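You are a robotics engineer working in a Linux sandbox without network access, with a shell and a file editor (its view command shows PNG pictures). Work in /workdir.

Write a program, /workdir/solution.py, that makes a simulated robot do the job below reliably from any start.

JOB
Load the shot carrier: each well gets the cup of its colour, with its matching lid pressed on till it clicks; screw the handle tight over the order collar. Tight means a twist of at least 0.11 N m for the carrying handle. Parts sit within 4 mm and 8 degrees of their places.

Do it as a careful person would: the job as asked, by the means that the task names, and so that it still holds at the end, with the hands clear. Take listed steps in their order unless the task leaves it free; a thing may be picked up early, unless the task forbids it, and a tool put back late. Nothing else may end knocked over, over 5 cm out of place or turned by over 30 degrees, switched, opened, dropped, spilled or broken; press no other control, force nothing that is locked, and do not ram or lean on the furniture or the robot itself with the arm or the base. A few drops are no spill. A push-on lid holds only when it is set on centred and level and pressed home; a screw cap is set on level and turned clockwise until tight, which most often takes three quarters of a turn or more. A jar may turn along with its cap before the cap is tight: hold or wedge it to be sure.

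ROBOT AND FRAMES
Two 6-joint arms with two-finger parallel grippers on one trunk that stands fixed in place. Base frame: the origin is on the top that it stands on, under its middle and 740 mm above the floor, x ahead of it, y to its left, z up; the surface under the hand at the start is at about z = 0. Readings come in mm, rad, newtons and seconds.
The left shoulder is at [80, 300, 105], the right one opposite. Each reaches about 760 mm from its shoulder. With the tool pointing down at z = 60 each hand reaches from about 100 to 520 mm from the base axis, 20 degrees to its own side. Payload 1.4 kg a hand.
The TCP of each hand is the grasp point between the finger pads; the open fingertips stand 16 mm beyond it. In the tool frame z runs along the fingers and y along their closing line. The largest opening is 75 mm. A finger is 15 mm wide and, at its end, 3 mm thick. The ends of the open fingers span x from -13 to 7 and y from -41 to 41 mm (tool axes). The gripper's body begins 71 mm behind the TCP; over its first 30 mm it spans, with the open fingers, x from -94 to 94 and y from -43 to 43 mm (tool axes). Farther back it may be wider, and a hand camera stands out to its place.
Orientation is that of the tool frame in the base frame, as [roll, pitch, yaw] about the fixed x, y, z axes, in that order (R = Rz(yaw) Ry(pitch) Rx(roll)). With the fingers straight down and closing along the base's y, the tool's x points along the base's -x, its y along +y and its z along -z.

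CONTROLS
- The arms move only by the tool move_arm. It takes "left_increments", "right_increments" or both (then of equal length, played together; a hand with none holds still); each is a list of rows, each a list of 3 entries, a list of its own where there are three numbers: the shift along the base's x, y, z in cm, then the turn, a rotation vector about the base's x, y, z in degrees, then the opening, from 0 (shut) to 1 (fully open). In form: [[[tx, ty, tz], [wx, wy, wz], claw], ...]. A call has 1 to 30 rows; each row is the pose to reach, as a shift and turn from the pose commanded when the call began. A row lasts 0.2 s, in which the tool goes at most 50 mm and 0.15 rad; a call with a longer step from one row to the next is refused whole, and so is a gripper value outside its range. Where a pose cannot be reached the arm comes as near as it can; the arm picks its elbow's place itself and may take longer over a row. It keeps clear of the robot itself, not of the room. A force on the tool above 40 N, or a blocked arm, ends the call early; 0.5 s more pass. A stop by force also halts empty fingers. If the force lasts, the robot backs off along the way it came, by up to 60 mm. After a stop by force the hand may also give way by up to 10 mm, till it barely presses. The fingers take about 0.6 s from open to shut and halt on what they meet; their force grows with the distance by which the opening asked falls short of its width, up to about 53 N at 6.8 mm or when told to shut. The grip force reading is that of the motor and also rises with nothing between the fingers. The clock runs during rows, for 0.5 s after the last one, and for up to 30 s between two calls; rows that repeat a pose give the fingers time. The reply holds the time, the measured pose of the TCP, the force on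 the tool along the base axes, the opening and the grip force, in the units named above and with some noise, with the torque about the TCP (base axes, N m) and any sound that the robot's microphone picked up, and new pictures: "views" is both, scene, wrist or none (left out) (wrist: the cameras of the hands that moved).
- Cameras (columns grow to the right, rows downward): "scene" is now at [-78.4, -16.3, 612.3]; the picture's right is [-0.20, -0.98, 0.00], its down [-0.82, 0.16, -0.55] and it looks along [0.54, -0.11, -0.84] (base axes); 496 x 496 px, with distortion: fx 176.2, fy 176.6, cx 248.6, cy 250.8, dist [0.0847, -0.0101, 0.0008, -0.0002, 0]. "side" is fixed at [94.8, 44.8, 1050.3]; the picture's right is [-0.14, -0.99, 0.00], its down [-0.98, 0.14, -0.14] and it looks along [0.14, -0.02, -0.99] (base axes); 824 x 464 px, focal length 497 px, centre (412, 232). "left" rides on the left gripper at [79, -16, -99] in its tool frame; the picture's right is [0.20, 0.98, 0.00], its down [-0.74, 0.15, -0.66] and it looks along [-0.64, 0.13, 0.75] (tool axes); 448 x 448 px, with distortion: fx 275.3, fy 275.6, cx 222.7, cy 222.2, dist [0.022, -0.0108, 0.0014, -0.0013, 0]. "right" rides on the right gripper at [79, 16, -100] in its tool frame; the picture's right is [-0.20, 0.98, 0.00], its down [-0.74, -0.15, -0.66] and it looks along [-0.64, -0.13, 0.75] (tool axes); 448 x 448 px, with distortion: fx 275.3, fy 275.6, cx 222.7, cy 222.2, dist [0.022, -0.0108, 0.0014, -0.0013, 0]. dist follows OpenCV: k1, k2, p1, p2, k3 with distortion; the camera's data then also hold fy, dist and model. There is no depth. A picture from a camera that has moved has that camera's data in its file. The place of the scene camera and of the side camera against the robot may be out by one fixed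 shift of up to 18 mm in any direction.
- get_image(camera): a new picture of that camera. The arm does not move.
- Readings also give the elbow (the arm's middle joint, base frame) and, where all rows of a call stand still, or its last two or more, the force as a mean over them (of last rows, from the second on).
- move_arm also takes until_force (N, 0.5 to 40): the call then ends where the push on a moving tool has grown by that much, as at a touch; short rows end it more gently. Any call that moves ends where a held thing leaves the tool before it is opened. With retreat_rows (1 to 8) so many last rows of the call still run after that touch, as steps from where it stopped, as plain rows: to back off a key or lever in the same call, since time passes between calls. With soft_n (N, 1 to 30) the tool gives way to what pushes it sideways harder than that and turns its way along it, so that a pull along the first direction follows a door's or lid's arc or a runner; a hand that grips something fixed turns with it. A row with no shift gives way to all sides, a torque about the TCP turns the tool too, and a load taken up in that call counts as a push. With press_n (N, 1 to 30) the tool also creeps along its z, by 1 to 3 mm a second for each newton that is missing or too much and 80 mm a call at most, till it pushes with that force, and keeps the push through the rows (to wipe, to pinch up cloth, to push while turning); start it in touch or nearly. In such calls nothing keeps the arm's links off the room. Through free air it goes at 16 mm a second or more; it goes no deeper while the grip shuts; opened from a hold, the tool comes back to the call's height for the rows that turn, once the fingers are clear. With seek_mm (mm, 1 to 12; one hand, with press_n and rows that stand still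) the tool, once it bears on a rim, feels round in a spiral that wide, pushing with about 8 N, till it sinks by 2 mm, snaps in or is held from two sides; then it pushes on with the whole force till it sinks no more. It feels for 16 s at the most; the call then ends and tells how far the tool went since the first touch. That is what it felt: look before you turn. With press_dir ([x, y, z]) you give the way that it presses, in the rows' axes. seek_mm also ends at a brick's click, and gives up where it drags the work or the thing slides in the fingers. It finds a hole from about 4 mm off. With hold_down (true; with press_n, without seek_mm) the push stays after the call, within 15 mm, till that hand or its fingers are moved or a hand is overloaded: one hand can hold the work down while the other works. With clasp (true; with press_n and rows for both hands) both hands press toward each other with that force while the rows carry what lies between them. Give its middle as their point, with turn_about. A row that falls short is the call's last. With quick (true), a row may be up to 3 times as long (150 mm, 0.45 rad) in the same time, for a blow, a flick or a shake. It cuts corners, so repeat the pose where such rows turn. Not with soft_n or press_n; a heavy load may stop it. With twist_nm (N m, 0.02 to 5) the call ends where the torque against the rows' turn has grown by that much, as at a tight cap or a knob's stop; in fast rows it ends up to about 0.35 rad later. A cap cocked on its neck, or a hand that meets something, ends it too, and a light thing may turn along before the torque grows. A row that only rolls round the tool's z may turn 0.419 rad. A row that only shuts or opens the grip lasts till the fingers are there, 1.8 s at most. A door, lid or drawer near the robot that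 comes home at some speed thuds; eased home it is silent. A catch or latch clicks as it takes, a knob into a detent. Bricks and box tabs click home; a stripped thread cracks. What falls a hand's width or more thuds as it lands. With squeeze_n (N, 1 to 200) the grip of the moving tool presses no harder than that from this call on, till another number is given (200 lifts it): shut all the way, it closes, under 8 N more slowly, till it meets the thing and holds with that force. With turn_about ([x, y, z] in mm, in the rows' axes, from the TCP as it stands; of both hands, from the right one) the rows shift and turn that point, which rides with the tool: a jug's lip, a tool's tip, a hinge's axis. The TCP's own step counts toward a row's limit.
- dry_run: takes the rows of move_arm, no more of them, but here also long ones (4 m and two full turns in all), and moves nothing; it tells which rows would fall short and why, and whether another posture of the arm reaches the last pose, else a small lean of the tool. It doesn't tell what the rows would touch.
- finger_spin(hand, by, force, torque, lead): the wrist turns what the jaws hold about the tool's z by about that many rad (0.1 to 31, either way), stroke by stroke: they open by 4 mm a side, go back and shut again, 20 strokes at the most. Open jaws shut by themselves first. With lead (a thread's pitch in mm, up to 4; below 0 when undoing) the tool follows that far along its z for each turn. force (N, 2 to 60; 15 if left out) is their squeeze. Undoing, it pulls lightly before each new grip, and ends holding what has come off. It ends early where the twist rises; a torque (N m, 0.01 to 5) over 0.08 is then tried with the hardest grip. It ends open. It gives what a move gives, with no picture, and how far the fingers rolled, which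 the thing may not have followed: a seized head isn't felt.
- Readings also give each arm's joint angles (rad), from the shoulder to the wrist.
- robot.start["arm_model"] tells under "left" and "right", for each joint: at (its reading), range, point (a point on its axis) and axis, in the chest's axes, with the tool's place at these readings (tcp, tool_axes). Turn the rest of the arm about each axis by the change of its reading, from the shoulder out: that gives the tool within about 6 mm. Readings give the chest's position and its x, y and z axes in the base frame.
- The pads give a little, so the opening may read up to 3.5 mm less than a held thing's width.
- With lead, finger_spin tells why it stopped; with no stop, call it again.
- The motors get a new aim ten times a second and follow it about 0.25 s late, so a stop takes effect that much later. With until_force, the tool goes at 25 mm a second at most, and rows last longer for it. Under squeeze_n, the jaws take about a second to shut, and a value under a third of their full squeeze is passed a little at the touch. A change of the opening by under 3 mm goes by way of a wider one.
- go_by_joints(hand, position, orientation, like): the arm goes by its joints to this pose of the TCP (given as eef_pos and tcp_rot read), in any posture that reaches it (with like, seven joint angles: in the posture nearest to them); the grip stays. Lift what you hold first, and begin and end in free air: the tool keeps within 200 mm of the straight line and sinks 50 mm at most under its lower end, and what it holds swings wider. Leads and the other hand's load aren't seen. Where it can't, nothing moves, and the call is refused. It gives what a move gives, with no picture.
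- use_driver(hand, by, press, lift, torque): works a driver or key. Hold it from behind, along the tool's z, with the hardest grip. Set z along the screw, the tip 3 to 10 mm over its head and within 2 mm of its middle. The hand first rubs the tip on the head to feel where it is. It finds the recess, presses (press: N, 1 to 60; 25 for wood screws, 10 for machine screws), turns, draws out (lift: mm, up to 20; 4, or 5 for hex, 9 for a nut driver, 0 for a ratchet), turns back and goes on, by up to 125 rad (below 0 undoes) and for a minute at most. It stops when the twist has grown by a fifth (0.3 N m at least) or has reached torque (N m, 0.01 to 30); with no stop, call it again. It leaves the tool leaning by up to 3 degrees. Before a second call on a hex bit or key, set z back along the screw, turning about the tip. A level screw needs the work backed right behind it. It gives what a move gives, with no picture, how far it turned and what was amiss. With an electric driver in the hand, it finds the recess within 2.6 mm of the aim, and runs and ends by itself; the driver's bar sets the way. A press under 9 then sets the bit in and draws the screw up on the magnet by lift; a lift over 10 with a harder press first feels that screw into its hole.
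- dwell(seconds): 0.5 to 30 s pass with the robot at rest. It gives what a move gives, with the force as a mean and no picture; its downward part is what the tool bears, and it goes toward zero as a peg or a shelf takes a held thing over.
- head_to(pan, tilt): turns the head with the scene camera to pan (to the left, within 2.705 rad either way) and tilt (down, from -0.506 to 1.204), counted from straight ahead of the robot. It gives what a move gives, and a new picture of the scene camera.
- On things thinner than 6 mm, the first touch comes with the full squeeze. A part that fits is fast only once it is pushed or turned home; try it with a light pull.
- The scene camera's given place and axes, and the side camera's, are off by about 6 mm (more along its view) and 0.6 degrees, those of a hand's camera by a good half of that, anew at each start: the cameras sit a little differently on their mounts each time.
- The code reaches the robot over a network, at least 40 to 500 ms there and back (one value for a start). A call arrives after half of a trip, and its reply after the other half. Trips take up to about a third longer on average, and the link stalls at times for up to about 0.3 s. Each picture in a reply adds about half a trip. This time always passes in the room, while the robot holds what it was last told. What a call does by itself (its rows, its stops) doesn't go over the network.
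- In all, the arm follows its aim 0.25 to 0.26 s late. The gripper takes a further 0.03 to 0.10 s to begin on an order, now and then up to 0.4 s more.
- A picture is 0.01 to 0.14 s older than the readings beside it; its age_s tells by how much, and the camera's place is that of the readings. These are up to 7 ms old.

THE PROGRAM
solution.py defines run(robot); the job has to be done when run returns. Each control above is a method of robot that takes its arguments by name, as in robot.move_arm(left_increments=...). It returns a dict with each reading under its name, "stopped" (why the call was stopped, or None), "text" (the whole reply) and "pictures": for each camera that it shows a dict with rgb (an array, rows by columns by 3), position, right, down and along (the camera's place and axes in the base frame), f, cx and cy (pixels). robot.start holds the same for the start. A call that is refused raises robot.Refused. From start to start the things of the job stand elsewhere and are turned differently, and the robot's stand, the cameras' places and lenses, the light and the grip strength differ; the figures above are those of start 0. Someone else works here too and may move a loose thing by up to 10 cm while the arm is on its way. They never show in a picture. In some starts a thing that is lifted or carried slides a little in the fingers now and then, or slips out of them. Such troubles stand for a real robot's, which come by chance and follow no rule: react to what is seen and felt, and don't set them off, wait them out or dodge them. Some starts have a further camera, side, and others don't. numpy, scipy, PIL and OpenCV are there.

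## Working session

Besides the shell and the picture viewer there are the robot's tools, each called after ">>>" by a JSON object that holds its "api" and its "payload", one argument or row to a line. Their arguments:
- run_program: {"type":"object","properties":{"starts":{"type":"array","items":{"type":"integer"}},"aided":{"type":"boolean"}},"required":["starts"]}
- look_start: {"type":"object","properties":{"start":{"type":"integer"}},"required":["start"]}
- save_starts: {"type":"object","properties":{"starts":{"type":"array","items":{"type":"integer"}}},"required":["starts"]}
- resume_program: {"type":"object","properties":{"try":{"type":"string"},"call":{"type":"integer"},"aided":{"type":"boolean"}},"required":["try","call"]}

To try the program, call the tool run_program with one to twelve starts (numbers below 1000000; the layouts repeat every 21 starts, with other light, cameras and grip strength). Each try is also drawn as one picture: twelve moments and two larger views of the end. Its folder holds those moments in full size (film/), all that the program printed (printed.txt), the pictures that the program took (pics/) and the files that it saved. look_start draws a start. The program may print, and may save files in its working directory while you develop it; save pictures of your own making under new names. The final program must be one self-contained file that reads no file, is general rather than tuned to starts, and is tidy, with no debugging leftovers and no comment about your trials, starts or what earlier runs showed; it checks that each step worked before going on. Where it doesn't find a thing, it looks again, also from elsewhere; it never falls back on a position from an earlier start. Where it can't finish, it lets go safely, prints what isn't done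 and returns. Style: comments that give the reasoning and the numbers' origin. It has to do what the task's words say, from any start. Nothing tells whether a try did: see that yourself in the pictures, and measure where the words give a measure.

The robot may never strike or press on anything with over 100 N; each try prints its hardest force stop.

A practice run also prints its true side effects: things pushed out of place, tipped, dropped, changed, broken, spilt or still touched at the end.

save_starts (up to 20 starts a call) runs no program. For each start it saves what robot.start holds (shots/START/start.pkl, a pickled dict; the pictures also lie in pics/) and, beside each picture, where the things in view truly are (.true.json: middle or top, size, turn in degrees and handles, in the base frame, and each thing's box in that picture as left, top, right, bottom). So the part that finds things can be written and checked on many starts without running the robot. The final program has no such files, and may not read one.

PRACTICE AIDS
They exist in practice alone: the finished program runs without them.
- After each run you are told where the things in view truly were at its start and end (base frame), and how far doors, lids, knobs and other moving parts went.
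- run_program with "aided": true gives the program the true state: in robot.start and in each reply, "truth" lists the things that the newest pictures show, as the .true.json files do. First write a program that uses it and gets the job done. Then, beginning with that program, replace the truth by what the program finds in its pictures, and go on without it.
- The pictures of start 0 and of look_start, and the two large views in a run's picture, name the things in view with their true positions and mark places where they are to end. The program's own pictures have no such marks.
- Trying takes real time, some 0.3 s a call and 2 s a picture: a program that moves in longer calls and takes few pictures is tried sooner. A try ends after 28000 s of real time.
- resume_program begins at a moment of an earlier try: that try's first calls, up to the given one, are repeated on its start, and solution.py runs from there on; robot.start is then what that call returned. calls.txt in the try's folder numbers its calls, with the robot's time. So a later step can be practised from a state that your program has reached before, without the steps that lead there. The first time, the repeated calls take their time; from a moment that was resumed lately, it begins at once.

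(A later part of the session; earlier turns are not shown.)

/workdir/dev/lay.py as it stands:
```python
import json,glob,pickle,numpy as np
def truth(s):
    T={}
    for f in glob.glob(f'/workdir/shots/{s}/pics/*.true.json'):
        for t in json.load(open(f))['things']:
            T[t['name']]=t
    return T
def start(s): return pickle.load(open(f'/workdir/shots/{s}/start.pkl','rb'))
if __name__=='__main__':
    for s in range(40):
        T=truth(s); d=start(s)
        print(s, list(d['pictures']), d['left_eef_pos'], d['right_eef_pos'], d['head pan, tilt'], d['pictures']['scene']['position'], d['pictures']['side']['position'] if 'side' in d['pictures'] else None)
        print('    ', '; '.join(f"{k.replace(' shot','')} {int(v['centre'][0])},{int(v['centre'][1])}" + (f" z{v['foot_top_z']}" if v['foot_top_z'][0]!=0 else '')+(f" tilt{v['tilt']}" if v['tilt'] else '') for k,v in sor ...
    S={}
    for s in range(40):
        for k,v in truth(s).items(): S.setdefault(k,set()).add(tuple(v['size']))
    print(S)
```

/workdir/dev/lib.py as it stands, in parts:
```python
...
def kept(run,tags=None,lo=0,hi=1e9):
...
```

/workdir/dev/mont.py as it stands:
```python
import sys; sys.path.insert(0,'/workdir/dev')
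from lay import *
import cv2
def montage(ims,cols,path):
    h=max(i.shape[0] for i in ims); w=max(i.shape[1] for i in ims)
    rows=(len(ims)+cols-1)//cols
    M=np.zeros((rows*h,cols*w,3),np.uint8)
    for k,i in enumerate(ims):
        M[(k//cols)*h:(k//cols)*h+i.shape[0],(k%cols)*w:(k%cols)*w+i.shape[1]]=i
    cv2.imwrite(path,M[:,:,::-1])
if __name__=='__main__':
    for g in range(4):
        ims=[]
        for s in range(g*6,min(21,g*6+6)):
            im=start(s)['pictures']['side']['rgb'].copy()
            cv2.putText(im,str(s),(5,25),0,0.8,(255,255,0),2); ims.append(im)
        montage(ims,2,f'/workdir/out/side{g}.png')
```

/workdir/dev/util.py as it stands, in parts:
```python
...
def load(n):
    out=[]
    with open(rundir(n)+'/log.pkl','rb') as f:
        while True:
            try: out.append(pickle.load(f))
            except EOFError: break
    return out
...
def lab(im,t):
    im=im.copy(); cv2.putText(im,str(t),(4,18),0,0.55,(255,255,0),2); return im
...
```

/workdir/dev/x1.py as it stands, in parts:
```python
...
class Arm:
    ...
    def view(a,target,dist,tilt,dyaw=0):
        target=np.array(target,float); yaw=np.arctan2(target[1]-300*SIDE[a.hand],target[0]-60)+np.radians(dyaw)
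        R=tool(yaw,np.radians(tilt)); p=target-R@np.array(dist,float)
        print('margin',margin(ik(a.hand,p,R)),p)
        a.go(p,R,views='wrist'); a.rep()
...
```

>>> {"api": "run_program", "payload": {
  "starts": [22,30,32,21,23,27,35,40,41,26,33,45],
  "aided": true
}}

```text
start 22: the program ran to its end; ended at 636 s after 243 calls; force stops 0; side effects: shot red lid is still touched; picture: runs/025_start22/film.png
truly, at the start (base frame, mm): shot carrier middle [415.0, -53.0, 25.0], turned -169.0 degrees; green shot cup middle [600.0, 57.0, 26.0], turned -107.0 degrees; yellow shot cup middle [767.0, 37.0, 26.0], turned -104.0 degrees; red shot cup middle [511.0, -194.0, 26.0], turned -122.0 degrees; order collar middle [309.0, -210.0, 10.0], turned 114.0 degrees; green shot lid middle [255.0, 5.0, 6.0], turned -146.0 degrees; yellow shot lid middle [276.0, 154.0, 6.0], turned -166.0 degrees; red shot lid middle [76.0, -123.0, 6.0], turned -44.0 degrees; carrying handle middle [87.0, -160.0, 52.0], turned 127.0 degrees; leaflet middle [444.0, -357.0, 133.0], turned -180.0 degrees; blue shot lid middle [170.0, -100.0, 6.0], turned 180.0 degrees; blue shot cup middle [730.0, -120.0, 26.0], turned 180.0 degrees
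truly, at the end (base frame, mm): shot carrier middle [415.0, -53.0, 25.0], turned -169.0 degrees; green shot cup middle [367.0, -35.0, 42.0], turned -129.0 degrees; yellow shot cup middle [424.0, -102.0, 42.0], turned -88.0 degrees; red shot cup middle [699.0, 33.0, 22.0], turned 117.0 degrees; order collar middle [415.0, -53.0, 26.0], turned 158.0 degrees; green shot lid middle [255.0, 5.0, 6.0], turned -146.0 degrees; yellow shot lid middle [276.0, 154.0, 6.0], turned -166.0 degrees; red shot lid middle [151.0, -183.0, 81.0], turned -32.0 degrees; carrying handle middle [74.0, -97.0, 14.0], turned -176.0 degrees; blue shot lid middle [170.0, -100.0, 6.0], turned 180.0 degrees; leaflet middle [444.0, -357.0, 133.0], turned -180.0 degrees
Stopped: the left arm did not get there: row 1 (row 1: the arm would meet the other arm; short by 3.0 mm and 0.0 rad).  Not loaded: red lid, yellow lid, green lid, handle.
The left hand is not clear: the left arm did not get there: row 1 (row 1: the arm would meet the other arm; short by 4.0 mm and 0.0 rad).

start 30: the program ran to its end; ended at 1018 s after 440 calls; force stops 0; side effects: none; picture: runs/025_start30/film.png
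truly, at the start (base frame, mm): shot carrier middle [173.0, 41.0, 25.0], turned -60.0 degrees; green shot cup middle [363.0, 114.0, 26.0], turned 12.0 degrees; yellow shot cup middle [346.0, -60.0, 26.0], turned -73.0 degrees; red shot cup middle [470.0, 191.0, 26.0], turned 73.0 degrees; order collar middle [488.0, 46.0, 10.0], turned -8.0 degrees; green shot lid middle [580.0, -279.0, 6.0], turned 94.0 degrees; yellow shot lid middle [438.0, -58.0, 6.0], turned 79.0 degrees; red shot lid middle [207.0, -206.0, 6.0], turned 157.0 degrees; carrying handle middle [430.0, 22.0, 52.0], turned -53.0 degrees; blue shot cup middle [420.0, 330.0, 26.0], turned -90.0 degrees; blue shot lid middle [400.0, -230.0, 6.0], turned -90.0 degrees; leaflet middle [659.0, 60.0, 133.0], turned -90.0 degrees
truly, at the end (base frame, mm): shot carrier middle [171.0, 34.0, 25.0], turned -67.0 degrees; green shot cup middle [165.0, -16.0, 42.0], turned -33.0 degrees; yellow shot cup middle [218.0, 53.0, 42.0], turned -48.0 degrees; red shot cup middle [132.0, 64.0, 42.0], turned 3.0 degrees; order collar middle [171.0, 34.0, 26.0], turned -154.0 degrees; green shot lid middle [165.0, -16.0, 66.0], turned 153.0 degrees; yellow shot lid middle [218.0, 53.0, 66.0], turned 46.0 degrees; red shot lid middle [132.0, 64.0, 66.0], turned -133.0 degrees; carrying handle middle [171.0, 34.0, 88.0], turned -55.0 degrees; blue shot cup middle [420.0, 330.0, 26.0], turned -90.0 degrees; blue shot lid middle [400.0, -230.0, 6.0], turned -90.0 degrees
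The carrier is loaded and its handle is tight.

start 32: the program ran to its end; ended at 1103 s after 432 calls; force stops 0; side effects: none; picture: runs/025_start32/film.png
truly, at the start (base frame, mm): shot carrier middle [342.0, -152.0, 25.0], turned 89.0 degrees; green shot cup middle [500.0, -37.0, 26.0], turned -65.0 degrees; yellow shot cup middle [152.0, 80.0, 26.0], turned 142.0 degrees; red shot cup middle [410.0, 22.0, 26.0], turned 158.0 degrees; order collar middle [361.0, -428.0, 10.0], turned 130.0 degrees; green shot lid middle [722.0, -398.0, 6.0], turned 97.0 degrees; yellow shot lid middle [307.0, -349.0, 6.0], turned 65.0 degrees; red shot lid middle [420.0, -398.0, 6.0], turned -51.0 degrees; carrying handle middle [535.0, -171.0, 52.0], turned -166.0 degrees; blue shot cup middle [276.0, 106.0, 26.0], turned -45.0 degrees; leaflet middle [634.0, 88.0, 133.0], turned -43.0 degrees; blue shot lid middle [658.0, -304.0, 6.0], turned -45.0 degrees
truly, at the end (base frame, mm): shot carrier middle [342.0, -153.0, 25.0], turned 88.0 degrees; green shot cup middle [368.0, -111.0, 42.0], turned -66.0 degrees; yellow shot cup middle [293.0, -151.0, 42.0], turned 99.0 degrees; red shot cup middle [365.0, -197.0, 42.0], turned 117.0 degrees; order collar middle [343.0, -153.0, 26.0], turned 113.0 degrees; green shot lid middle [368.0, -111.0, 66.0], turned 136.0 degrees; yellow shot lid middle [293.0, -151.0, 66.0], turned 109.0 degrees; red shot lid middle [365.0, -197.0, 66.0], turned -17.0 degrees; carrying handle middle [342.0, -153.0, 88.0], turned -115.0 degrees; blue shot cup middle [276.0, 106.0, 26.0], turned -45.0 degrees
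The carrier is loaded and its handle is tight.

start 21: the program ran to its end; ended at 973 s after 428 calls; force stops 0; side effects: none; picture: runs/025_start21/film.png
truly, at the start (base frame, mm): shot carrier middle [400.0, -102.0, 25.0], turned -70.0 degrees; green shot cup middle [301.0, 46.0, 26.0], turned 18.0 degrees; yellow shot cup middle [203.0, 221.0, 26.0], turned -10.0 degrees; red shot cup middle [218.0, -145.0, 26.0], turned 55.0 degrees; order collar middle [402.0, -263.0, 10.0], turned -35.0 degrees; green shot lid middle [426.0, -465.0, 6.0], turned -27.0 degrees; yellow shot lid middle [207.0, 45.0, 6.0], turned -46.0 degrees; red shot lid middle [588.0, -286.0, 6.0], turned 3.0 degrees; carrying handle middle [248.0, -291.0, 52.0], turned 93.0 degrees; blue shot cup middle [420.0, 230.0, 26.0], turned -90.0 degrees; blue shot lid middle [400.0, -330.0, 6.0], turned -90.0 degrees; leaflet middle [644.0, 41.0, 133.0], turned -91.0 degrees
truly, at the end (base frame, mm): shot carrier middle [405.0, -102.0, 25.0], turned -75.0 degrees; green shot cup middle [391.0, -151.0, 42.0], turned -17.0 degrees; yellow shot cup middle [452.0, -89.0, 42.0], turned -49.0 degrees; red shot cup middle [368.0, -68.0, 42.0], turned 18.0 degrees; order collar middle [404.0, -102.0, 26.0], turned -36.0 degrees; green shot lid middle [391.0, -151.0, 66.0], turned 15.0 degrees; yellow shot lid middle [452.0, -89.0, 66.0], turned -87.0 degrees; red shot lid middle [368.0, -68.0, 66.0], turned 33.0 degrees; carrying handle middle [405.0, -102.0, 88.0], turned 161.0 degrees; blue shot lid middle [400.0, -330.0, 6.0], turned -90.0 degrees; blue shot cup middle [420.0, 230.0, 26.0], turned -90.0 degrees
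The carrier is loaded and its handle is tight.

start 23: the program ran to its end; ended at 1015 s after 463 calls; force stops 0; side effects: none; picture: runs/025_start23/film.png
truly, at the start (base frame, mm): shot carrier middle [402.0, -62.0, 25.0], turned -76.0 degrees; green shot cup middle [183.0, -126.0, 26.0], turned 92.0 degrees; yellow shot cup middle [398.0, 135.0, 26.0], turned 12.0 degrees; red shot cup middle [336.0, 215.0, 26.0], turned -108.0 degrees; order collar middle [413.0, -248.0, 10.0], turned -150.0 degrees; green shot lid middle [274.0, 133.0, 6.0], turned -95.0 degrees; yellow shot lid middle [226.0, -233.0, 6.0], turned -86.0 degrees; red shot lid middle [254.0, -338.0, 6.0], turned 111.0 degrees; carrying handle middle [143.0, -219.0, 52.0], turned -147.0 degrees; blue shot cup middle [420.0, 230.0, 26.0], turned -90.0 degrees; blue shot lid middle [400.0, -330.0, 6.0], turned -90.0 degrees; leaflet middle [630.0, 2.0, 133.0], turned -89.0 degrees
truly, at the end (base frame, mm): shot carrier middle [402.0, -61.0, 25.0], turned -77.0 degrees; green shot cup middle [388.0, -110.0, 42.0], turned 77.0 degrees; yellow shot cup middle [450.0, -51.0, 42.0], turned -3.0 degrees; red shot cup middle [368.0, -26.0, 42.0], turned -139.0 degrees; order collar middle [403.0, -62.0, 26.0], turned -110.0 degrees; green shot lid middle [388.0, -110.0, 66.0], turned -130.0 degrees; yellow shot lid middle [450.0, -51.0, 66.0], turned -15.0 degrees; red shot lid middle [368.0, -26.0, 66.0], turned 174.0 degrees; carrying handle middle [402.0, -61.0, 88.0], turned -93.0 degrees; blue shot lid middle [400.0, -330.0, 6.0], turned -90.0 degrees; blue shot cup middle [420.0, 230.0, 26.0], turned -90.0 degrees
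The carrier is loaded and its handle is tight.

start 27: the program ran to its end; ended at 1057 s after 433 calls; force stops 0; side effects: none; picture: runs/025_start27/film.png
truly, at the start (base frame, mm): shot carrier middle [273.0, 0.0, 25.0], turned 45.0 degrees; green shot cup middle [72.0, 144.0, 26.0], turned 123.0 degrees; yellow shot cup middle [226.0, 195.0, 26.0], turned -153.0 degrees; red shot cup middle [375.0, 190.0, 26.0], turned 138.0 degrees; order collar middle [484.0, -222.0, 10.0], turned 115.0 degrees; green shot lid middle [490.0, -382.0, 6.0], turned -119.0 degrees; yellow shot lid middle [267.0, -191.0, 6.0], turned -163.0 degrees; red shot lid middle [237.0, -329.0, 6.0], turned 25.0 degrees; carrying handle middle [443.0, 99.0, 52.0], turned -93.0 degrees; blue shot cup middle [370.0, 280.0, 26.0], turned -90.0 degrees; blue shot lid middle [350.0, -280.0, 6.0], turned -90.0 degrees; leaflet middle [608.0, 29.0, 133.0], turned -92.0 degrees
truly, at the end (base frame, mm): shot carrier middle [275.0, 0.0, 25.0], turned 40.0 degrees; green shot cup middle [324.0, 8.0, 42.0], turned 116.0 degrees; yellow shot cup middle [242.0, 38.0, 42.0], turned 170.0 degrees; red shot cup middle [257.0, -48.0, 42.0], turned 114.0 degrees; order collar middle [275.0, 0.0, 26.0], turned 175.0 degrees; green shot lid middle [324.0, 8.0, 66.0], turned -62.0 degrees; yellow shot lid middle [242.0, 38.0, 66.0], turned -133.0 degrees; red shot lid middle [257.0, -48.0, 66.0], turned 114.0 degrees; carrying handle middle [275.0, 0.0, 88.0], turned -88.0 degrees; blue shot lid middle [350.0, -280.0, 6.0], turned -90.0 degrees; blue shot cup middle [370.0, 280.0, 26.0], turned -90.0 degrees
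The carrier is loaded and its handle is tight.

start 35: the program ran to its end; ended at 977 s after 432 calls; force stops 0; side effects: none; picture: runs/025_start35/film.png
truly, at the start (base frame, mm): shot carrier middle [455.0, -6.0, 25.0], turned 5.0 degrees; green shot cup middle [217.0, -61.0, 26.0], turned -24.0 degrees; yellow shot cup middle [200.0, 232.0, 26.0], turned 21.0 degrees; red shot cup middle [202.0, 65.0, 26.0], turned 62.0 degrees; order collar middle [307.0, -26.0, 10.0], turned -6.0 degrees; green shot lid middle [310.0, 168.0, 6.0], turned -31.0 degrees; yellow shot lid middle [304.0, -160.0, 6.0], turned 93.0 degrees; red shot lid middle [241.0, -283.0, 6.0], turned -160.0 degrees; carrying handle middle [398.0, -175.0, 52.0], turned -138.0 degrees; blue shot cup middle [420.0, 280.0, 26.0], turned -90.0 degrees; blue shot lid middle [400.0, -280.0, 6.0], turned -90.0 degrees; leaflet middle [659.0, 10.0, 133.0], turned -90.0 degrees
truly, at the end (base frame, mm): shot carrier middle [455.0, -5.0, 25.0], turned 5.0 degrees; green shot cup middle [500.0, -27.0, 42.0], turned -44.0 degrees; yellow shot cup middle [451.0, 43.0, 42.0], turned -16.0 degrees; red shot cup middle [414.0, -34.0, 42.0], turned 24.0 degrees; order collar middle [455.0, -5.0, 26.0], turned -9.0 degrees; green shot lid middle [500.0, -27.0, 66.0], turned -62.0 degrees; yellow shot lid middle [451.0, 43.0, 66.0], turned 105.0 degrees; red shot lid middle [414.0, -34.0, 66.0], turned -98.0 degrees; carrying handle middle [455.0, -5.0, 88.0], turned -94.0 degrees; blue shot lid middle [400.0, -280.0, 6.0], turned -90.0 degrees; blue shot cup middle [420.0, 280.0, 26.0], turned -90.0 degrees
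The carrier is loaded and its handle is tight.

start 40: the program ran to its end; ended at 1060 s after 449 calls; force stops 0; side effects: none; picture: runs/025_start40/film.png
truly, at the start (base frame, mm): shot carrier middle [417.0, -34.0, 25.0], turned -121.0 degrees; green shot cup middle [203.0, 267.0, 26.0], turned -63.0 degrees; yellow shot cup middle [305.0, 368.0, 26.0], turned 69.0 degrees; red shot cup middle [495.0, 173.0, 26.0], turned 69.0 degrees; order collar middle [517.0, -206.0, 10.0], turned -76.0 degrees; green shot lid middle [188.0, 125.0, 6.0], turned 39.0 degrees; yellow shot lid middle [275.0, -227.0, 6.0], turned 151.0 degrees; red shot lid middle [246.0, -17.0, 6.0], turned -86.0 degrees; carrying handle middle [484.0, -328.0, 52.0], turned -114.0 degrees; blue shot cup middle [420.0, 330.0, 26.0], turned -90.0 degrees; blue shot lid middle [400.0, -230.0, 6.0], turned -90.0 degrees; leaflet middle [655.0, 80.0, 133.0], turned -89.0 degrees
truly, at the end (base frame, mm): shot carrier middle [418.0, -34.0, 25.0], turned -121.0 degrees; green shot cup middle [373.0, -59.0, 42.0], turned -142.0 degrees; yellow shot cup middle [459.0, -61.0, 42.0], turned 13.0 degrees; red shot cup middle [418.0, 16.0, 42.0], turned 47.0 degrees; order collar middle [418.0, -34.0, 26.0], turned -81.0 degrees; green shot lid middle [373.0, -59.0, 66.0], turned 2.0 degrees; yellow shot lid middle [459.0, -61.0, 66.0], turned 164.0 degrees; red shot lid middle [418.0, 16.0, 66.0], turned -66.0 degrees; carrying handle middle [418.0, -34.0, 88.0], turned -45.0 degrees; blue shot cup middle [420.0, 330.0, 26.0], turned -90.0 degrees; blue shot lid middle [400.0, -230.0, 6.0], turned -90.0 degrees
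The carrier is loaded and its handle is tight.

start 41: the program ran to its end; ended at 1028 s after 425 calls; force stops 0; side effects: none; picture: runs/025_start41/film.png
truly, at the start (base frame, mm): shot carrier middle [340.0, -49.0, 25.0], turned 162.0 degrees; green shot cup middle [206.0, 273.0, 26.0], turned -6.0 degrees; yellow shot cup middle [377.0, 224.0, 26.0], turned -19.0 degrees; red shot cup middle [506.0, -78.0, 26.0], turned 17.0 degrees; order collar middle [182.0, 29.0, 10.0], turned 170.0 degrees; green shot lid middle [495.0, -194.0, 6.0], turned -157.0 degrees; yellow shot lid middle [319.0, -212.0, 6.0], turned -6.0 degrees; red shot lid middle [206.0, -251.0, 6.0], turned 119.0 degrees; carrying handle middle [488.0, 216.0, 52.0], turned -138.0 degrees; blue shot cup middle [420.0, 330.0, 26.0], turned -90.0 degrees; blue shot lid middle [400.0, -230.0, 6.0], turned -90.0 degrees; leaflet middle [659.0, 60.0, 133.0], turned -90.0 degrees
truly, at the end (base frame, mm): shot carrier middle [336.0, -48.0, 25.0], turned 155.0 degrees; green shot cup middle [307.0, -8.0, 42.0], turned -96.0 degrees; yellow shot cup middle [314.0, -94.0, 42.0], turned -70.0 degrees; red shot cup middle [385.0, -44.0, 42.0], turned 2.0 degrees; order collar middle [336.0, -49.0, 26.0], turned 159.0 degrees; green shot lid middle [307.0, -8.0, 66.0], turned -180.0 degrees; yellow shot lid middle [314.0, -94.0, 66.0], turned 6.0 degrees; red shot lid middle [385.0, -44.0, 66.0], turned 163.0 degrees; carrying handle middle [336.0, -48.0, 88.0], turned -155.0 degrees; blue shot cup middle [420.0, 330.0, 26.0], turned -90.0 degrees; blue shot lid middle [400.0, -230.0, 6.0], turned -90.0 degrees
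The carrier is loaded and its handle is tight.

start 26: the program ran to its end; ended at 1000 s after 457 calls; force stops 0; side effects: none; picture: runs/025_start26/film.png
truly, at the start (base frame, mm): shot carrier middle [409.0, -107.0, 25.0], turned -175.0 degrees; green shot cup middle [203.0, 260.0, 26.0], turned -137.0 degrees; yellow shot cup middle [372.0, 101.0, 26.0], turned -25.0 degrees; red shot cup middle [279.0, 159.0, 26.0], turned -108.0 degrees; order collar middle [313.0, -285.0, 10.0], turned 11.0 degrees; green shot lid middle [492.0, 99.0, 6.0], turned -19.0 degrees; yellow shot lid middle [268.0, -162.0, 6.0], turned 174.0 degrees; red shot lid middle [475.0, -363.0, 6.0], turned 89.0 degrees; carrying handle middle [299.0, -428.0, 52.0], turned -15.0 degrees; blue shot cup middle [420.0, 230.0, 26.0], turned -90.0 degrees; blue shot lid middle [400.0, -330.0, 6.0], turned -90.0 degrees; leaflet middle [660.0, -72.0, 133.0], turned -92.0 degrees
truly, at the end (base frame, mm): shot carrier middle [408.0, -104.0, 25.0], turned -180.0 degrees; green shot cup middle [366.0, -78.0, 42.0], turned 139.0 degrees; yellow shot cup middle [408.0, -154.0, 42.0], turned -59.0 degrees; red shot cup middle [451.0, -79.0, 42.0], turned -146.0 degrees; order collar middle [409.0, -104.0, 26.0], turned 70.0 degrees; green shot lid middle [366.0, -78.0, 66.0], turned -49.0 degrees; yellow shot lid middle [408.0, -154.0, 66.0], turned 158.0 degrees; red shot lid middle [451.0, -79.0, 66.0], turned 123.0 degrees; carrying handle middle [408.0, -104.0, 88.0], turned 69.0 degrees; blue shot lid middle [400.0, -330.0, 6.0], turned -90.0 degrees; blue shot cup middle [420.0, 230.0, 26.0], turned -90.0 degrees
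The carrier is loaded and its handle is tight.

start 33: the program ran to its end; ended at 1042 s after 430 calls; force stops 0; side effects: none; picture: runs/025_start33/film.png
truly, at the start (base frame, mm): shot carrier middle [325.0, -108.0, 25.0], turned 178.0 degrees; green shot cup middle [412.0, 89.0, 26.0], turned -117.0 degrees; yellow shot cup middle [90.0, -63.0, 26.0], turned -27.0 degrees; red shot cup middle [146.0, 157.0, 26.0], turned -168.0 degrees; order collar middle [460.0, -175.0, 10.0], turned -156.0 degrees; green shot lid middle [247.0, -425.0, 6.0], turned 130.0 degrees; yellow shot lid middle [418.0, -422.0, 6.0], turned -115.0 degrees; red shot lid middle [135.0, -180.0, 6.0], turned -169.0 degrees; carrying handle middle [252.0, 74.0, 52.0], turned 53.0 degrees; blue shot cup middle [370.0, 230.0, 26.0], turned -90.0 degrees; blue shot lid middle [350.0, -330.0, 6.0], turned -90.0 degrees; leaflet middle [609.0, -40.0, 133.0], turned -90.0 degrees
truly, at the end (base frame, mm): shot carrier middle [338.0, -108.0, 25.0], turned -166.0 degrees; green shot cup middle [291.0, -95.0, 42.0], turned -128.0 degrees; yellow shot cup middle [350.0, -156.0, 42.0], turned -118.0 degrees; red shot cup middle [373.0, -73.0, 42.0], turned 159.0 degrees; order collar middle [338.0, -108.0, 26.0], turned 168.0 degrees; green shot lid middle [291.0, -95.0, 66.0], turned -136.0 degrees; yellow shot lid middle [350.0, -156.0, 66.0], turned -49.0 degrees; red shot lid middle [373.0, -73.0, 66.0], turned -93.0 degrees; carrying handle middle [338.0, -108.0, 88.0], turned 80.0 degrees; blue shot lid middle [350.0, -330.0, 6.0], turned -90.0 degrees; blue shot cup middle [370.0, 230.0, 26.0], turned -90.0 degrees
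The carrier is loaded and its handle is tight.

start 45: the program ran to its end; ended at 914 s after 424 calls; force stops 0; side effects: none; picture: runs/025_start45/film.png
truly, at the start (base frame, mm): shot carrier middle [286.0, -36.0, 25.0], turned -88.0 degrees; green shot cup middle [149.0, -158.0, 26.0], turned 46.0 degrees; yellow shot cup middle [348.0, 106.0, 26.0], turned -14.0 degrees; red shot cup middle [184.0, 196.0, 26.0], turned -65.0 degrees; order collar middle [480.0, -283.0, 10.0], turned 122.0 degrees; green shot lid middle [423.0, -110.0, 6.0], turned 126.0 degrees; yellow shot lid middle [203.0, 106.0, 6.0], turned -135.0 degrees; red shot lid middle [300.0, -191.0, 6.0], turned -25.0 degrees; carrying handle middle [129.0, 9.0, 52.0], turned 97.0 degrees; blue shot cup middle [370.0, 280.0, 26.0], turned -90.0 degrees; blue shot lid middle [350.0, -280.0, 6.0], turned -90.0 degrees; leaflet middle [598.0, 15.0, 133.0], turned -93.0 degrees
truly, at the end (base frame, mm): shot carrier middle [285.0, -35.0, 25.0], turned -89.0 degrees; green shot cup middle [260.0, -79.0, 42.0], turned 62.0 degrees; yellow shot cup middle [334.0, -34.0, 42.0], turned -33.0 degrees; red shot cup middle [260.0, 8.0, 42.0], turned -110.0 degrees; order collar middle [286.0, -35.0, 26.0], turned 155.0 degrees; green shot lid middle [260.0, -79.0, 66.0], turned 95.0 degrees; yellow shot lid middle [334.0, -34.0, 66.0], turned -132.0 degrees; red shot lid middle [260.0, 8.0, 66.0], turned 6.0 degrees; carrying handle middle [285.0, -35.0, 88.0], turned 108.0 degrees; blue shot lid middle [350.0, -280.0, 6.0], turned -90.0 degrees; blue shot cup middle [370.0, 280.0, 26.0], turned -90.0 degrees
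The carrier is loaded and its handle is tight.
```

```bash
cd /workdir/dev; ./s 25 120 170
```

```text
== 025_start21/out.txt
[62 143s] seek yellow cup 0 3 [221. 215. 0.] 0.84 T[0 -4 0] t0
[111 275s] FAILED the red cup is not where it was
[118 288s] seek red cup 0 3 [143. -116. 0.] 0.87 T[3 3 0] t0
[424 963s] DONE
== 025_start22/out.txt
[57 130s] seek green cup 0 3 [595. 51. 0.] 0.83 T[2 -2 0] t0
[65 152s] seek handle 0 3 [76. -172. 0.] 0.76 T[5 12 0] t0
[73 175s] seek red cup 0 3 [503. -200. 0.] 0.90 T[1 -1 0] t0
[80 194s] seek yellow cup 0 3 [763. 31. 0.] 0.75 T[1 -4 0] t0
[160 414s] slid aside [-1.4 -4.3 0. ] T[10 4 -3] t0
[235 620s] FAILED the red lid did not click
[237 630s] ! move_arm {left hand out of reach, approached as far as the arm can: row 17 (row 17: the arm would meet the other arm; short by 10 mm and 0 rad)}
[237 630s] FAILED the left arm did not get there: row 17 (row 17: the arm would meet the other arm; short by 10 mm and 0 rad)
[238 631s] ! move_arm {left hand out of reach, approached as far as the arm can: row 2 (row 2: the arm would meet the other arm; short by 13 mm and 0 rad)}
[238 631s] FAILED the left arm did not get there: row 2 (row 2: the arm would meet the other arm; short by 13 mm and 0 rad)
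[239 632s] ! move_arm {left hand out of reach, approached as far as the arm can: row 1 (row 1: the arm would meet the other arm; short by 3 mm and 0 rad)}
[239 632s] FAILED the left arm did not get there: row 1 (row 1: the arm would meet the other arm; short by 3 mm and 0 rad)
[240 633s] ! move_arm {left hand out of reach, approached as far as the arm can: row 1 (row 1: the arm would meet the other arm; short by 4 mm and 0 rad)}
[240 633s] FAILED the left arm did not get there: row 1 (row 1: the arm would meet the other arm; short by 4 mm and 0 rad)
[241 634s] ! move_arm {left hand out of reach, approached as far as the arm can: row 1 (row 1: the arm would meet the other arm; short by 4 mm and 0 rad)}
[241 634s] FAILED the left arm did not get there: row 1 (row 1: the arm would meet the other arm; short by 4 mm and 0 rad)
[242 635s] ! move_arm {left hand out of reach, approached as far as the arm can: row 1 (row 1: the arm would meet the other arm; short by 3 mm and 0 rad)}
[242 635s] FAILED the left arm did not get there: row 1 (row 1: the arm would meet the other arm; short by 3 mm and 0 rad)
[242 635s] STOPPED the left arm did not get there: row 1 (row 1: the arm would meet the other arm; short by 3 mm and 0 rad)
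[243 636s] ! move_arm {left hand out of reach, approached as far as the arm can: row 1 (row 1: the arm would meet the other arm; short by 4 mm and 0 rad)}
== 025_start23/out.txt
[62 134s] seek handle 0 3 [157. -231. 0.] 0.97 T[-4 7 0] t0
[69 154s] seek red cup 0 3 [343. 209. 0.] 0.99 T[2 1 0] t0
[74 170s] FAILED the collar is not where it was
[82 188s] seek collar 0 3 [371. -234. 0.] 1.02 T[4 2 0] t0
[458 1003s] DONE
== 025_start26/out.txt
[61 130s] seek red cup 0 3 [300. 171. 0.] 1.00 T[2 3 0] t0
[69 154s] seek green cup 0 3 [227. 282. 0.] 0.84 T[1 -6 0] t0
[253 619s] slid 0.41 0.84
[429 942s] ! move_arm {stopped: stopped in row 4 (right hand): the held thing left the tool; the commanded pose is now the measured one, stopped in row 4 (right hand): th
[429 942s] FAILED the right arm did not get there: stopped in row 4 (right hand): the held thing left the tool; the commanded pose is now the measured one
[453 990s] DONE
== 025_start27/out.txt
[60 142s] seek red cup 0 3 [352. 173. 0.] 0.90 T[5 0 0] t0
[69 172s] seek green cup 0 3 [54. 125. 0.] 0.57 T[0 0 0] t0
[77 199s] seek handle 0 3 [427. 85. 0.] 0.76 T[-1 -3 0] t0
[428 1043s] DONE
== 025_start30/out.txt
[59 131s] seek red cup 0 3 [481. 188. 0.] 0.94 T[-5 -1 0] t0
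[65 148s] seek handle 0 3 [441. 16. 0.] 0.99 T[-3 1 0] t0
[117 296s] FAILED the yellow cup is not where it was
[124 313s] seek yellow cup 0 3 [354. -10. 0.] 0.92 T[-1 -2 0] t0
[436 1007s] DONE
== 025_start32/out.txt
[61 153s] seek green lid 0 3 [709. -409. 0.] 0.88 T[-6 -3 0] t0
[68 178s] seek red cup 0 3 [406. 26. 0.] 0.81 T[6 -3 0] t0
[116 320s] FAILED the red cup is not where it was
[125 350s] seek red cup 0 3 [401. 108. 0.] 0.87 T[4 1 0] t0
[428 1092s] DONE
== 025_start33/out.txt
[61 146s] seek yellow lid 0 3 [408. -444. 0.] 1.09 T[2 10 0] t0
[190 508s] FAILED the green lid is not where it was
[197 527s] seek green lid 0 3 [293. -442. 0.] 1.09 T[6 9 0] t0
[426 1032s] DONE
== 025_start35/out.txt
[61 141s] seek yellow cup 0 3 [200. 233. 0.] 0.84 T[1 0 0] t0
[427 966s] DONE
== 025_start40/out.txt
[60 136s] seek handle 0 3 [494. -321. 0.] 1.08 T[1 -2 0] t0
[67 156s] seek yellow cup 0 3 [320. 375. 0.] 0.96 T[2 -1 0] t0
[75 178s] seek green cup 0 3 [218. 280. 0.] 0.81 T[1 -5 0] t0
[83 205s] seek red cup 0 3 [508. 179. 0.] 0.78 T[2 -2 0] t0
[445 1049s] DONE
== 025_start41/out.txt
[61 144s] seek green cup 0 3 [209. 274. 0.] 0.85 T[0 -3 0] t0
[69 170s] seek yellow cup 0 3 [382. 220. 0.] 1.03 T[-2 2 0] t0
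[75 188s] seek handle 0 3 [493. 213. 0.] 0.98 T[-2 2 0] t0
[82 209s] seek red cup 0 3 [508. -78. 0.] 0.77 T[2 -1 0] t0
[420 1015s] DONE
== 025_start45/out.txt
[60 129s] seek handle 0 3 [136. 3. 0.] 1.07 T[0 2 0] t0
[64 144s] FAILED the collar is not where it was
[71 161s] seek collar 0 3 [418. -328. 0.] 1.02 T[0 -4 0] t0
[419 902s] DONE
```

View /workdir/runs/025_start22/film.png

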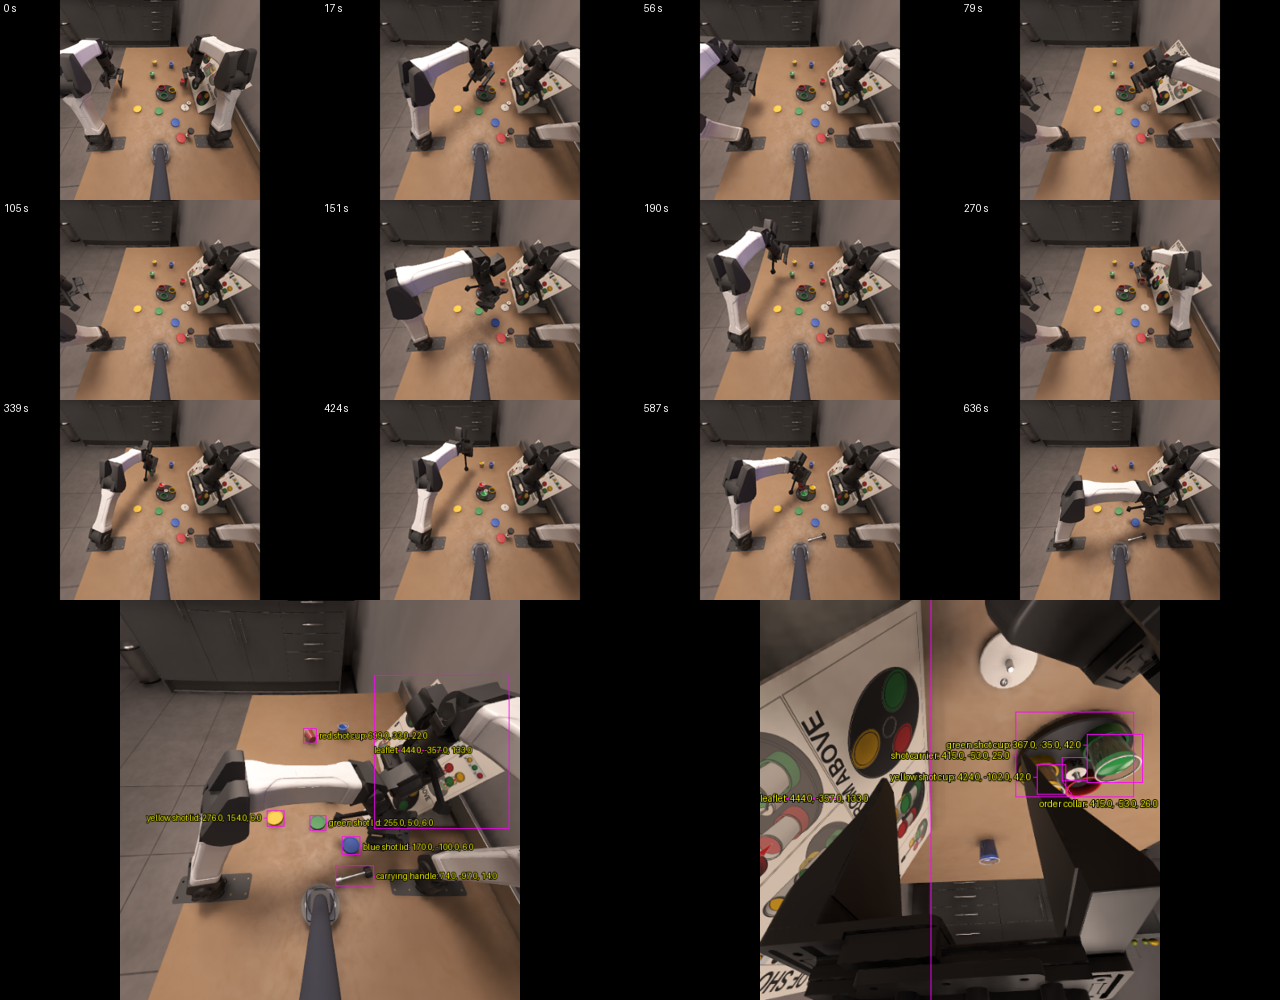

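```bash
cd /workdir/dev; ./o 25:22 | grep -E "found|calibrated" | cut -c1-200; ./o 25:22 | sed -n '/^\[19[5-9]/,$p' | cut -c1-170 | head -75
```

```text
[20 45s] calibrated left [1.2 0.6 1.1 2.1 1.4 2.3 0.5] [-0.01 0.2 -0.05 -0.8 -0.13 0.25 0.46 -0.65 -0.55 -0.23 0.42 -0.64 -0.08 0.76 -0.27]
[44 94s] calibrated right [2.4 1.3 1.2 1.3 0.8 1.5 1.9] [-0.18 0.14 0.08 1.05 -0.53 0.26 -0.64 -0.38 0.62 -0.27 -0.38 -0.86 0.06 0.35 -0.28]
[50 105s] found green lid [252. 1. 0.] 1.10 T[-1 2 0] t0
[50 105s] found stand [276. -186. 0.] 1.01 
[50 105s] found blue lid [166. -104. 0.] 1.01 T[-2 3 0] t0
[50 105s] found collar [304. -214. 0.] 0.99 T[-3 1 0] t0
[50 105s] found yellow lid [273. 149. 0.] 0.96 T[1 2 0] t0
[50 105s] found red lid [71. -131. 0.] 0.91 T[-1 8 0] t0
[50 105s] found green cup [594. 49. 0.] 0.76 T[3 0 0] t0
[50 105s] found handle [82. -167. 0.] 0.72 T[-1 7 0] t0
[50 105s] found red cup [505. -199. 0.] 0.71 T[-1 -2 0] t0
[50 105s] found blue cup [721. -126. 0.] 0.65 T[4 -4 0] t0
[50 105s] found yellow cup [754. 28. 0.] 0.62 T[9 -1 0] t0
[195 511s] grip yellow cup 47.00 0.82 101 [0.4 0.9 -1. ] [-1. 1.2 0.8] T[-4 -1 0] t3
[195 511s] carrier 0.81 296 [0.4 -0.3 0.2] [-0.1 0.1 0.2]
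[195 511s] line up [4.7 2.1 -16.2]
[196 514s] settle right [0.1 1.2 1.3] [2. 1. -6. 4. 0. -0.]
[197 515s] grip yellow cup 47.00 0.80 104 [0.8 0.5 -0.8] [-0.2 0.3 0.2] T[-3 -1 0] t0
[197 515s] carrier 0.77 293 [0.2 -0.4 0. ] [-0.1 0.1 -0.1]
[197 515s] line up [1.1 -1.2 -22.5]
[198 518s] settle right [-0.2 -0.5 -0.8] [-1. -1. 5. -4. -0. -2.]
[199 519s] grip yellow cup 47.00 0.82 106 [0.2 0. -0.2] [0. 0. -0.] T[-2 -1 1] t0
[199 519s] carrier 0.77 300 [0.2 -0.1 0.3] [0. -0.1 0. ]
[199 519s] line up [0.4 0.9 -20.1]
[200 523s] lowered to 7.00 [0.1 0.4 6.7] [-0.3, 0, -1.3] T[-3 -1 7] t0
[201 526s] lowered to -3 [2.6 0.1 -0.8] [1.1, -0.1, -1.2] T[0 0 0] t0
[203 531s] let go yellow cup T[-2 -2 1] t0
[204 532s] carrier 0.73 412 [0.3 -0. -0.1] [-0.1 0.3 -0.3]
[204 532s] seated? yellow cup 0.93 132 0.27 T[-1 0 0] t0
[204 532s] plan red lid 24.80 left 35.00 -107.05 75.00 -38.68
[208 549s] locate red lid 0.94 72 [2.3 2.6 -0.2] [73.2 -128.2 -0.2] T[-3 9 0] t0
[209 553s] settle left [-0.1 0.5 -1.9] [3. 2. 4. -3. 7. 0.]
[210 554s] locate red lid 0.90 69 [1.7 0.2 0.8] [74.9 -128. 0.6] T[-4 9 -1] t0
[211 557s] settle left [-0. -0.3 -0.4] [-1. 2. -0. -2. -3. 2.]
[212 558s] locate red lid 0.74 56 [-1.3 0.2 -0.2] [73.6 -127.8 0.4] T[-3 8 0] t0
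[212 558s] grasp miss [-1.31 0.56 0.16]
[213 560s] gripped 55.10 28.60
[215 564s] grip red lid 55.10 0.88 68 [0.1 0.4 0. ] [0.4 0.2 -0.3] T[-5 8 -1] t1
[218 574s] grip red lid 55.10 0.79 46 [-0.2 0.2 1.1] [0.3 0.1 -0.2] T[-1 0 0] t1
[218 574s] carrier 0.76 341 [1.2 0.6 -0.2] [0.3 -0.3 0.7]
[218 574s] line up [1.8 2.1 -20. ]
[219 577s] settle left [-0.6 0.2 -0.4] [1. 0. 0. 3. 1. 1.]
[220 578s] grip red lid 55.10 0.88 46 [0.7 -0.3 -0.7] [0.5 -0.2 -0.3] T[1 1 0] t0
[220 578s] carrier 0.78 312 [-1.1 -0.8 -0. ] [0.2 -0.2 -0.3]
[220 578s] line up [0.7 -1.5 -12.4]
[221 582s] settle left [0.4 -0.2 0.5] [1. -3. 4. -6. 4. -1.]
[222 582s] grip red lid 55.10 0.81 44 [-0. -0. -0.4] [-0.5 0.4 0.3] T[0 0 -1] t1
[222 582s] carrier 0.79 323 [0.1 0. 0.4] [0.2 -0.2 -0. ]
[222 582s] line up [-0.1 0. -13.2]
[223 587s] lowered to -3 [1.6 -0.8 0.8] [-4.1, 5.2, -2.3] T[1 -1 0] t1
[224 589s] lowered to -9 [1.7 0.3 0.5] [0.5, -0.6, 3.9] T[1 -1 0] t1
[225 592s] lowered to -15 [2.1 0.1 0.3] [-2.3, 1.1, 2.1] T[1 -2 0] t0
[226 595s] lowered to -21 [2.4 -0.3 -0.2] [-3.6, 3.7, 5.7] T[1 -2 0] t0
[227 597s] lowered to -27 [3.5 -0.2 -0.5] [-4.5, 2.9, 7.9] T[2 -2 0] t0
[228 600s] lowered to -33 [4.9 0. -0.6] [-6.1, 4.2, 8.8] T[3 -3 0] t1
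[229 603s] lowered to -39 [21.7 -0.8 -0.3] [-0.8, 0.3, 7.9] T[15 -14 -13] t25
[230 605s] lowered to -45 [27.9 -0.8 -4.9] [-0.3, 0.2, 4.9] T[20 -17 -24] t39
[231 608s] lowered to -51 [29.2 0.5 -8.7] [0.8, -0.6, 7.5] T[21 -18 -30] t46
[232 611s] lowered to -57 [31.5 1.4 -11.4] [1.2, -0.4, 5.5] T[23 -18 -35] t55
[233 613s] lowered to -63 [35.6 0.5 -14.1] [-0.6, 1.6, 6.8] T[27 -20 -39] t62
[234 616s] lowered to -69 [39.3 1.3 -16. ] [0.8, -0.5, 7.3] T[30 -22 -41] t68
[235 620s] FAILED the red lid did not click
[237 630s] ! move_arm {left hand out of reach, approached as far as the arm can: row 17 (row 17: the arm would meet the other arm; short by 10 mm and 0 rad)}
[237 630s] FAILED the left arm did not get there: row 17 (row 17: the arm would meet the other arm; short by 10 mm and 0 rad)
[238 631s] ! move_arm {left hand out of reach, approached as far as the arm can: row 2 (row 2: the arm would meet the other arm; short by 13 mm and 0 rad)}
[238 631s] FAILED the left arm did not get there: row 2 (row 2: the arm would meet the other arm; short by 13 mm and 0 rad)
[239 632s] ! move_arm {left hand out of reach, approached as far as the arm can: row 1 (row 1: the arm would meet the other arm; short by 3 mm and 0 rad)}
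[239 632s] FAILED the left arm did not get there: row 1 (row 1: the arm would meet the other arm; short by 3 mm and 0 rad)
[240 633s] ! move_arm {left hand out of reach, approached as far as the arm can: row 1 (row 1: the arm would meet the other arm; short by 4 mm and 0 rad)}
[240 633s] FAILED the left arm did not get there: row 1 (row 1: the arm would meet the other arm; short by 4 mm and 0 rad)
[241 634s] ! move_arm {left hand out of reach, approached as far as the arm can: row 1 (row 1: the arm would meet the other arm; short by 4 mm and 0 rad)}
[241 634s] FAILED the left arm did not get there: row 1 (row 1: the arm would meet the other arm; short by 4 mm and 0 rad)
[242 635s] ! move_arm {left hand out of reach, approached as far as the arm can: row 1 (row 1: the arm would meet the other arm; short by 3 mm and 0 rad)}
[242 635s] FAILED the left arm did not get there: row 1 (row 1: the arm would meet the other arm; short by 3 mm and 0 rad)
[242 635s] STOPPED the left arm did not get there: row 1 (row 1: the arm would meet the other arm; short by 3 mm and 0 rad)
[243 636s] ! move_arm {left hand out of reach, approached as far as the arm can: row 1 (row 1: the arm would meet the other arm; short by 4 mm and 0 rad)}
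```

```bash
cd /workdir/dev; cat > t36.py <<'E'
from lib import *
L=load('25:22')
for i in range(200,222):
    n,kw,r,_=L[i]; T={t['name']:t for t in r.get('truth') or []}
    h=T.get('carrying handle'); l=T.get('red shot lid')
    print(i,r['t'],len(kw.get('left_increments') or []),r['left_eef_pos'],r['left_grip_width'],r.get('heard'),h and (h['centre'],h['tilt']),l and (l['centre'],l['tilt']))
ims=[]
for k in kept('25:22',['locate','grip'],208,215):
    ims.append(lab(k.view.rgb.clip(0,255).astype(np.uint8)[::-1,::-1].copy(),k.n))
montage(ims,4,'../out/m.png')
E
python3 t36.py; cat util.py | head -40
```

```text
200 523.1 0 [237.4, 403.3, 164.3] 75.1 None ([87.0, -160.0, 52.0], 0) ([76.0, -123.0, 6.0], 0)
201 526.2 0 [237.4, 403.3, 164.3] 75.1 None ([87.0, -160.0, 52.0], 0) ([76.0, -123.0, 6.0], 0)
202 527.5 0 [237.4, 403.3, 164.3] 75.1 None ([87.0, -160.0, 52.0], 0) ([76.0, -123.0, 6.0], 0)
203 531.0 0 [237.4, 403.3, 164.3] 75.1 None ([87.0, -160.0, 52.0], 0) ([76.0, -123.0, 6.0], 0)
204 532.2 0 [237.4, 403.3, 164.3] 75.1 None ([87.0, -160.0, 52.0], 0) ([76.0, -123.0, 6.0], 0)
205 537.0 0 [237.4, 403.3, 164.3] 75.1 None ([87.0, -160.0, 52.0], 0) ([76.0, -123.0, 6.0], 0)
206 542.8 24 [327.3, 122.6, 152.6] 75.1 None ([87.0, -160.0, 52.0], 0) ([76.0, -123.0, 6.0], 0)
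207 548.1 23 [86.5, -113.6, 81.2] 75.1 None ([87.0, -160.0, 52.0], 0) ([76.0, -123.0, 6.0], 0)
208 549.0 1 [86.5, -113.6, 81.2] 75.1 None ([87.0, -160.0, 52.0], 0) ([76.0, -123.0, 6.0], 0)
209 553.0 16 [87.1, -110.9, 29.9] 75.1 None ([87.0, -160.0, 52.0], 0) ([76.0, -123.0, 6.0], 0)
210 553.9 1 [87.0, -110.9, 30.0] 75.1 None ([87.0, -160.0, 52.0], 0) ([76.0, -123.0, 6.0], 0)
211 557.4 13 [88.7, -111.7, 18.9] 75.1 None ([87.0, -160.0, 52.0], 0) ([76.0, -123.0, 6.0], 0)
212 558.3 1 [88.7, -111.8, 18.9] 75.1 None ([87.0, -160.0, 52.0], 0) ([76.0, -123.0, 6.0], 0)
213 560.5 3 [88.5, -111.9, 19.0] 55.1 None ([85.0, -160.0, 52.0], 2) ([78.0, -123.0, 6.0], 0)
214 562.8 8 [90.2, -110.5, 71.4] 55.1 None ([87.0, -160.0, 52.0], 0) ([77.0, -123.0, 58.0], 1)
215 563.7 1 [90.2, -110.5, 71.4] 55.1 None ([87.0, -160.0, 52.0], 0) ([77.0, -123.0, 58.0], 1)
216 568.4 19 [261.9, -103.0, 149.7] 55.1 None ([74.0, -97.0, 14.0], 86) ([254.0, -116.0, 139.0], 1)
217 572.9 19 [450.5, -12.0, 95.5] 55.1 None ([74.0, -97.0, 14.0], 86) ([450.0, -22.0, 87.0], 1)
218 573.7 1 [450.5, -12.0, 95.2] 55.1 None ([74.0, -97.0, 14.0], 86) ([450.0, -22.0, 87.0], 1)
219 577.2 13 [451.5, -10.1, 87.5] 55.1 None ([74.0, -97.0, 14.0], 86) ([452.0, -19.0, 79.0], 0)
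220 578.1 1 [451.5, -10.1, 87.5] 55.1 None ([74.0, -97.0, 14.0], 86) ([452.0, -19.0, 79.0], 0)
221 581.6 13 [452.5, -11.9, 88.3] 55.1 None ([74.0, -97.0, 14.0], 86) ([453.0, -20.0, 79.0], 1)
import sys; sys.path.insert(0,'/workdir/dev')
import pickle,glob,cv2,numpy as np
from mont import montage
from lay import truth,start
np.set_printoptions(precision=2,suppress=True,linewidth=200)
def rundir(n):
    a=str(n).split(":"); return sorted(glob.glob(f"/workdir/runs/{int(a[0]):03d}_"+(f"start{a[1]}" if len(a)>1 else "*")))[0]
def load(n):
    out=[]
    with open(rundir(n)+'/log.pkl','rb') as f:
        while True:
            try: out.append(pickle.load(f))
            except EOFError: break
    return out
def pics(n,cams=('left','right')):
    return [(i,c,p,e[2]) for i,e in enumerate(load(n)) for c,p in (e[2].get('pictures') or {}).items() if c in cams]
def lab(im,t):
    im=im.copy(); cv2.putText(im,str(t),(4,18),0,0.55,(255,255,0),2); return im
def crop(im,cx,cy,half,out=448,flip=False):
    M=np.array([[2*half/out,0,cx-half],[0,2*half/out,cy-half]],float)
    o=cv2.warpAffine(im,M,(out,out),flags=cv2.INTER_CUBIC|cv2.WARP_INVERSE_MAP)
    return o[::-1,::-1].copy() if flip else o
```

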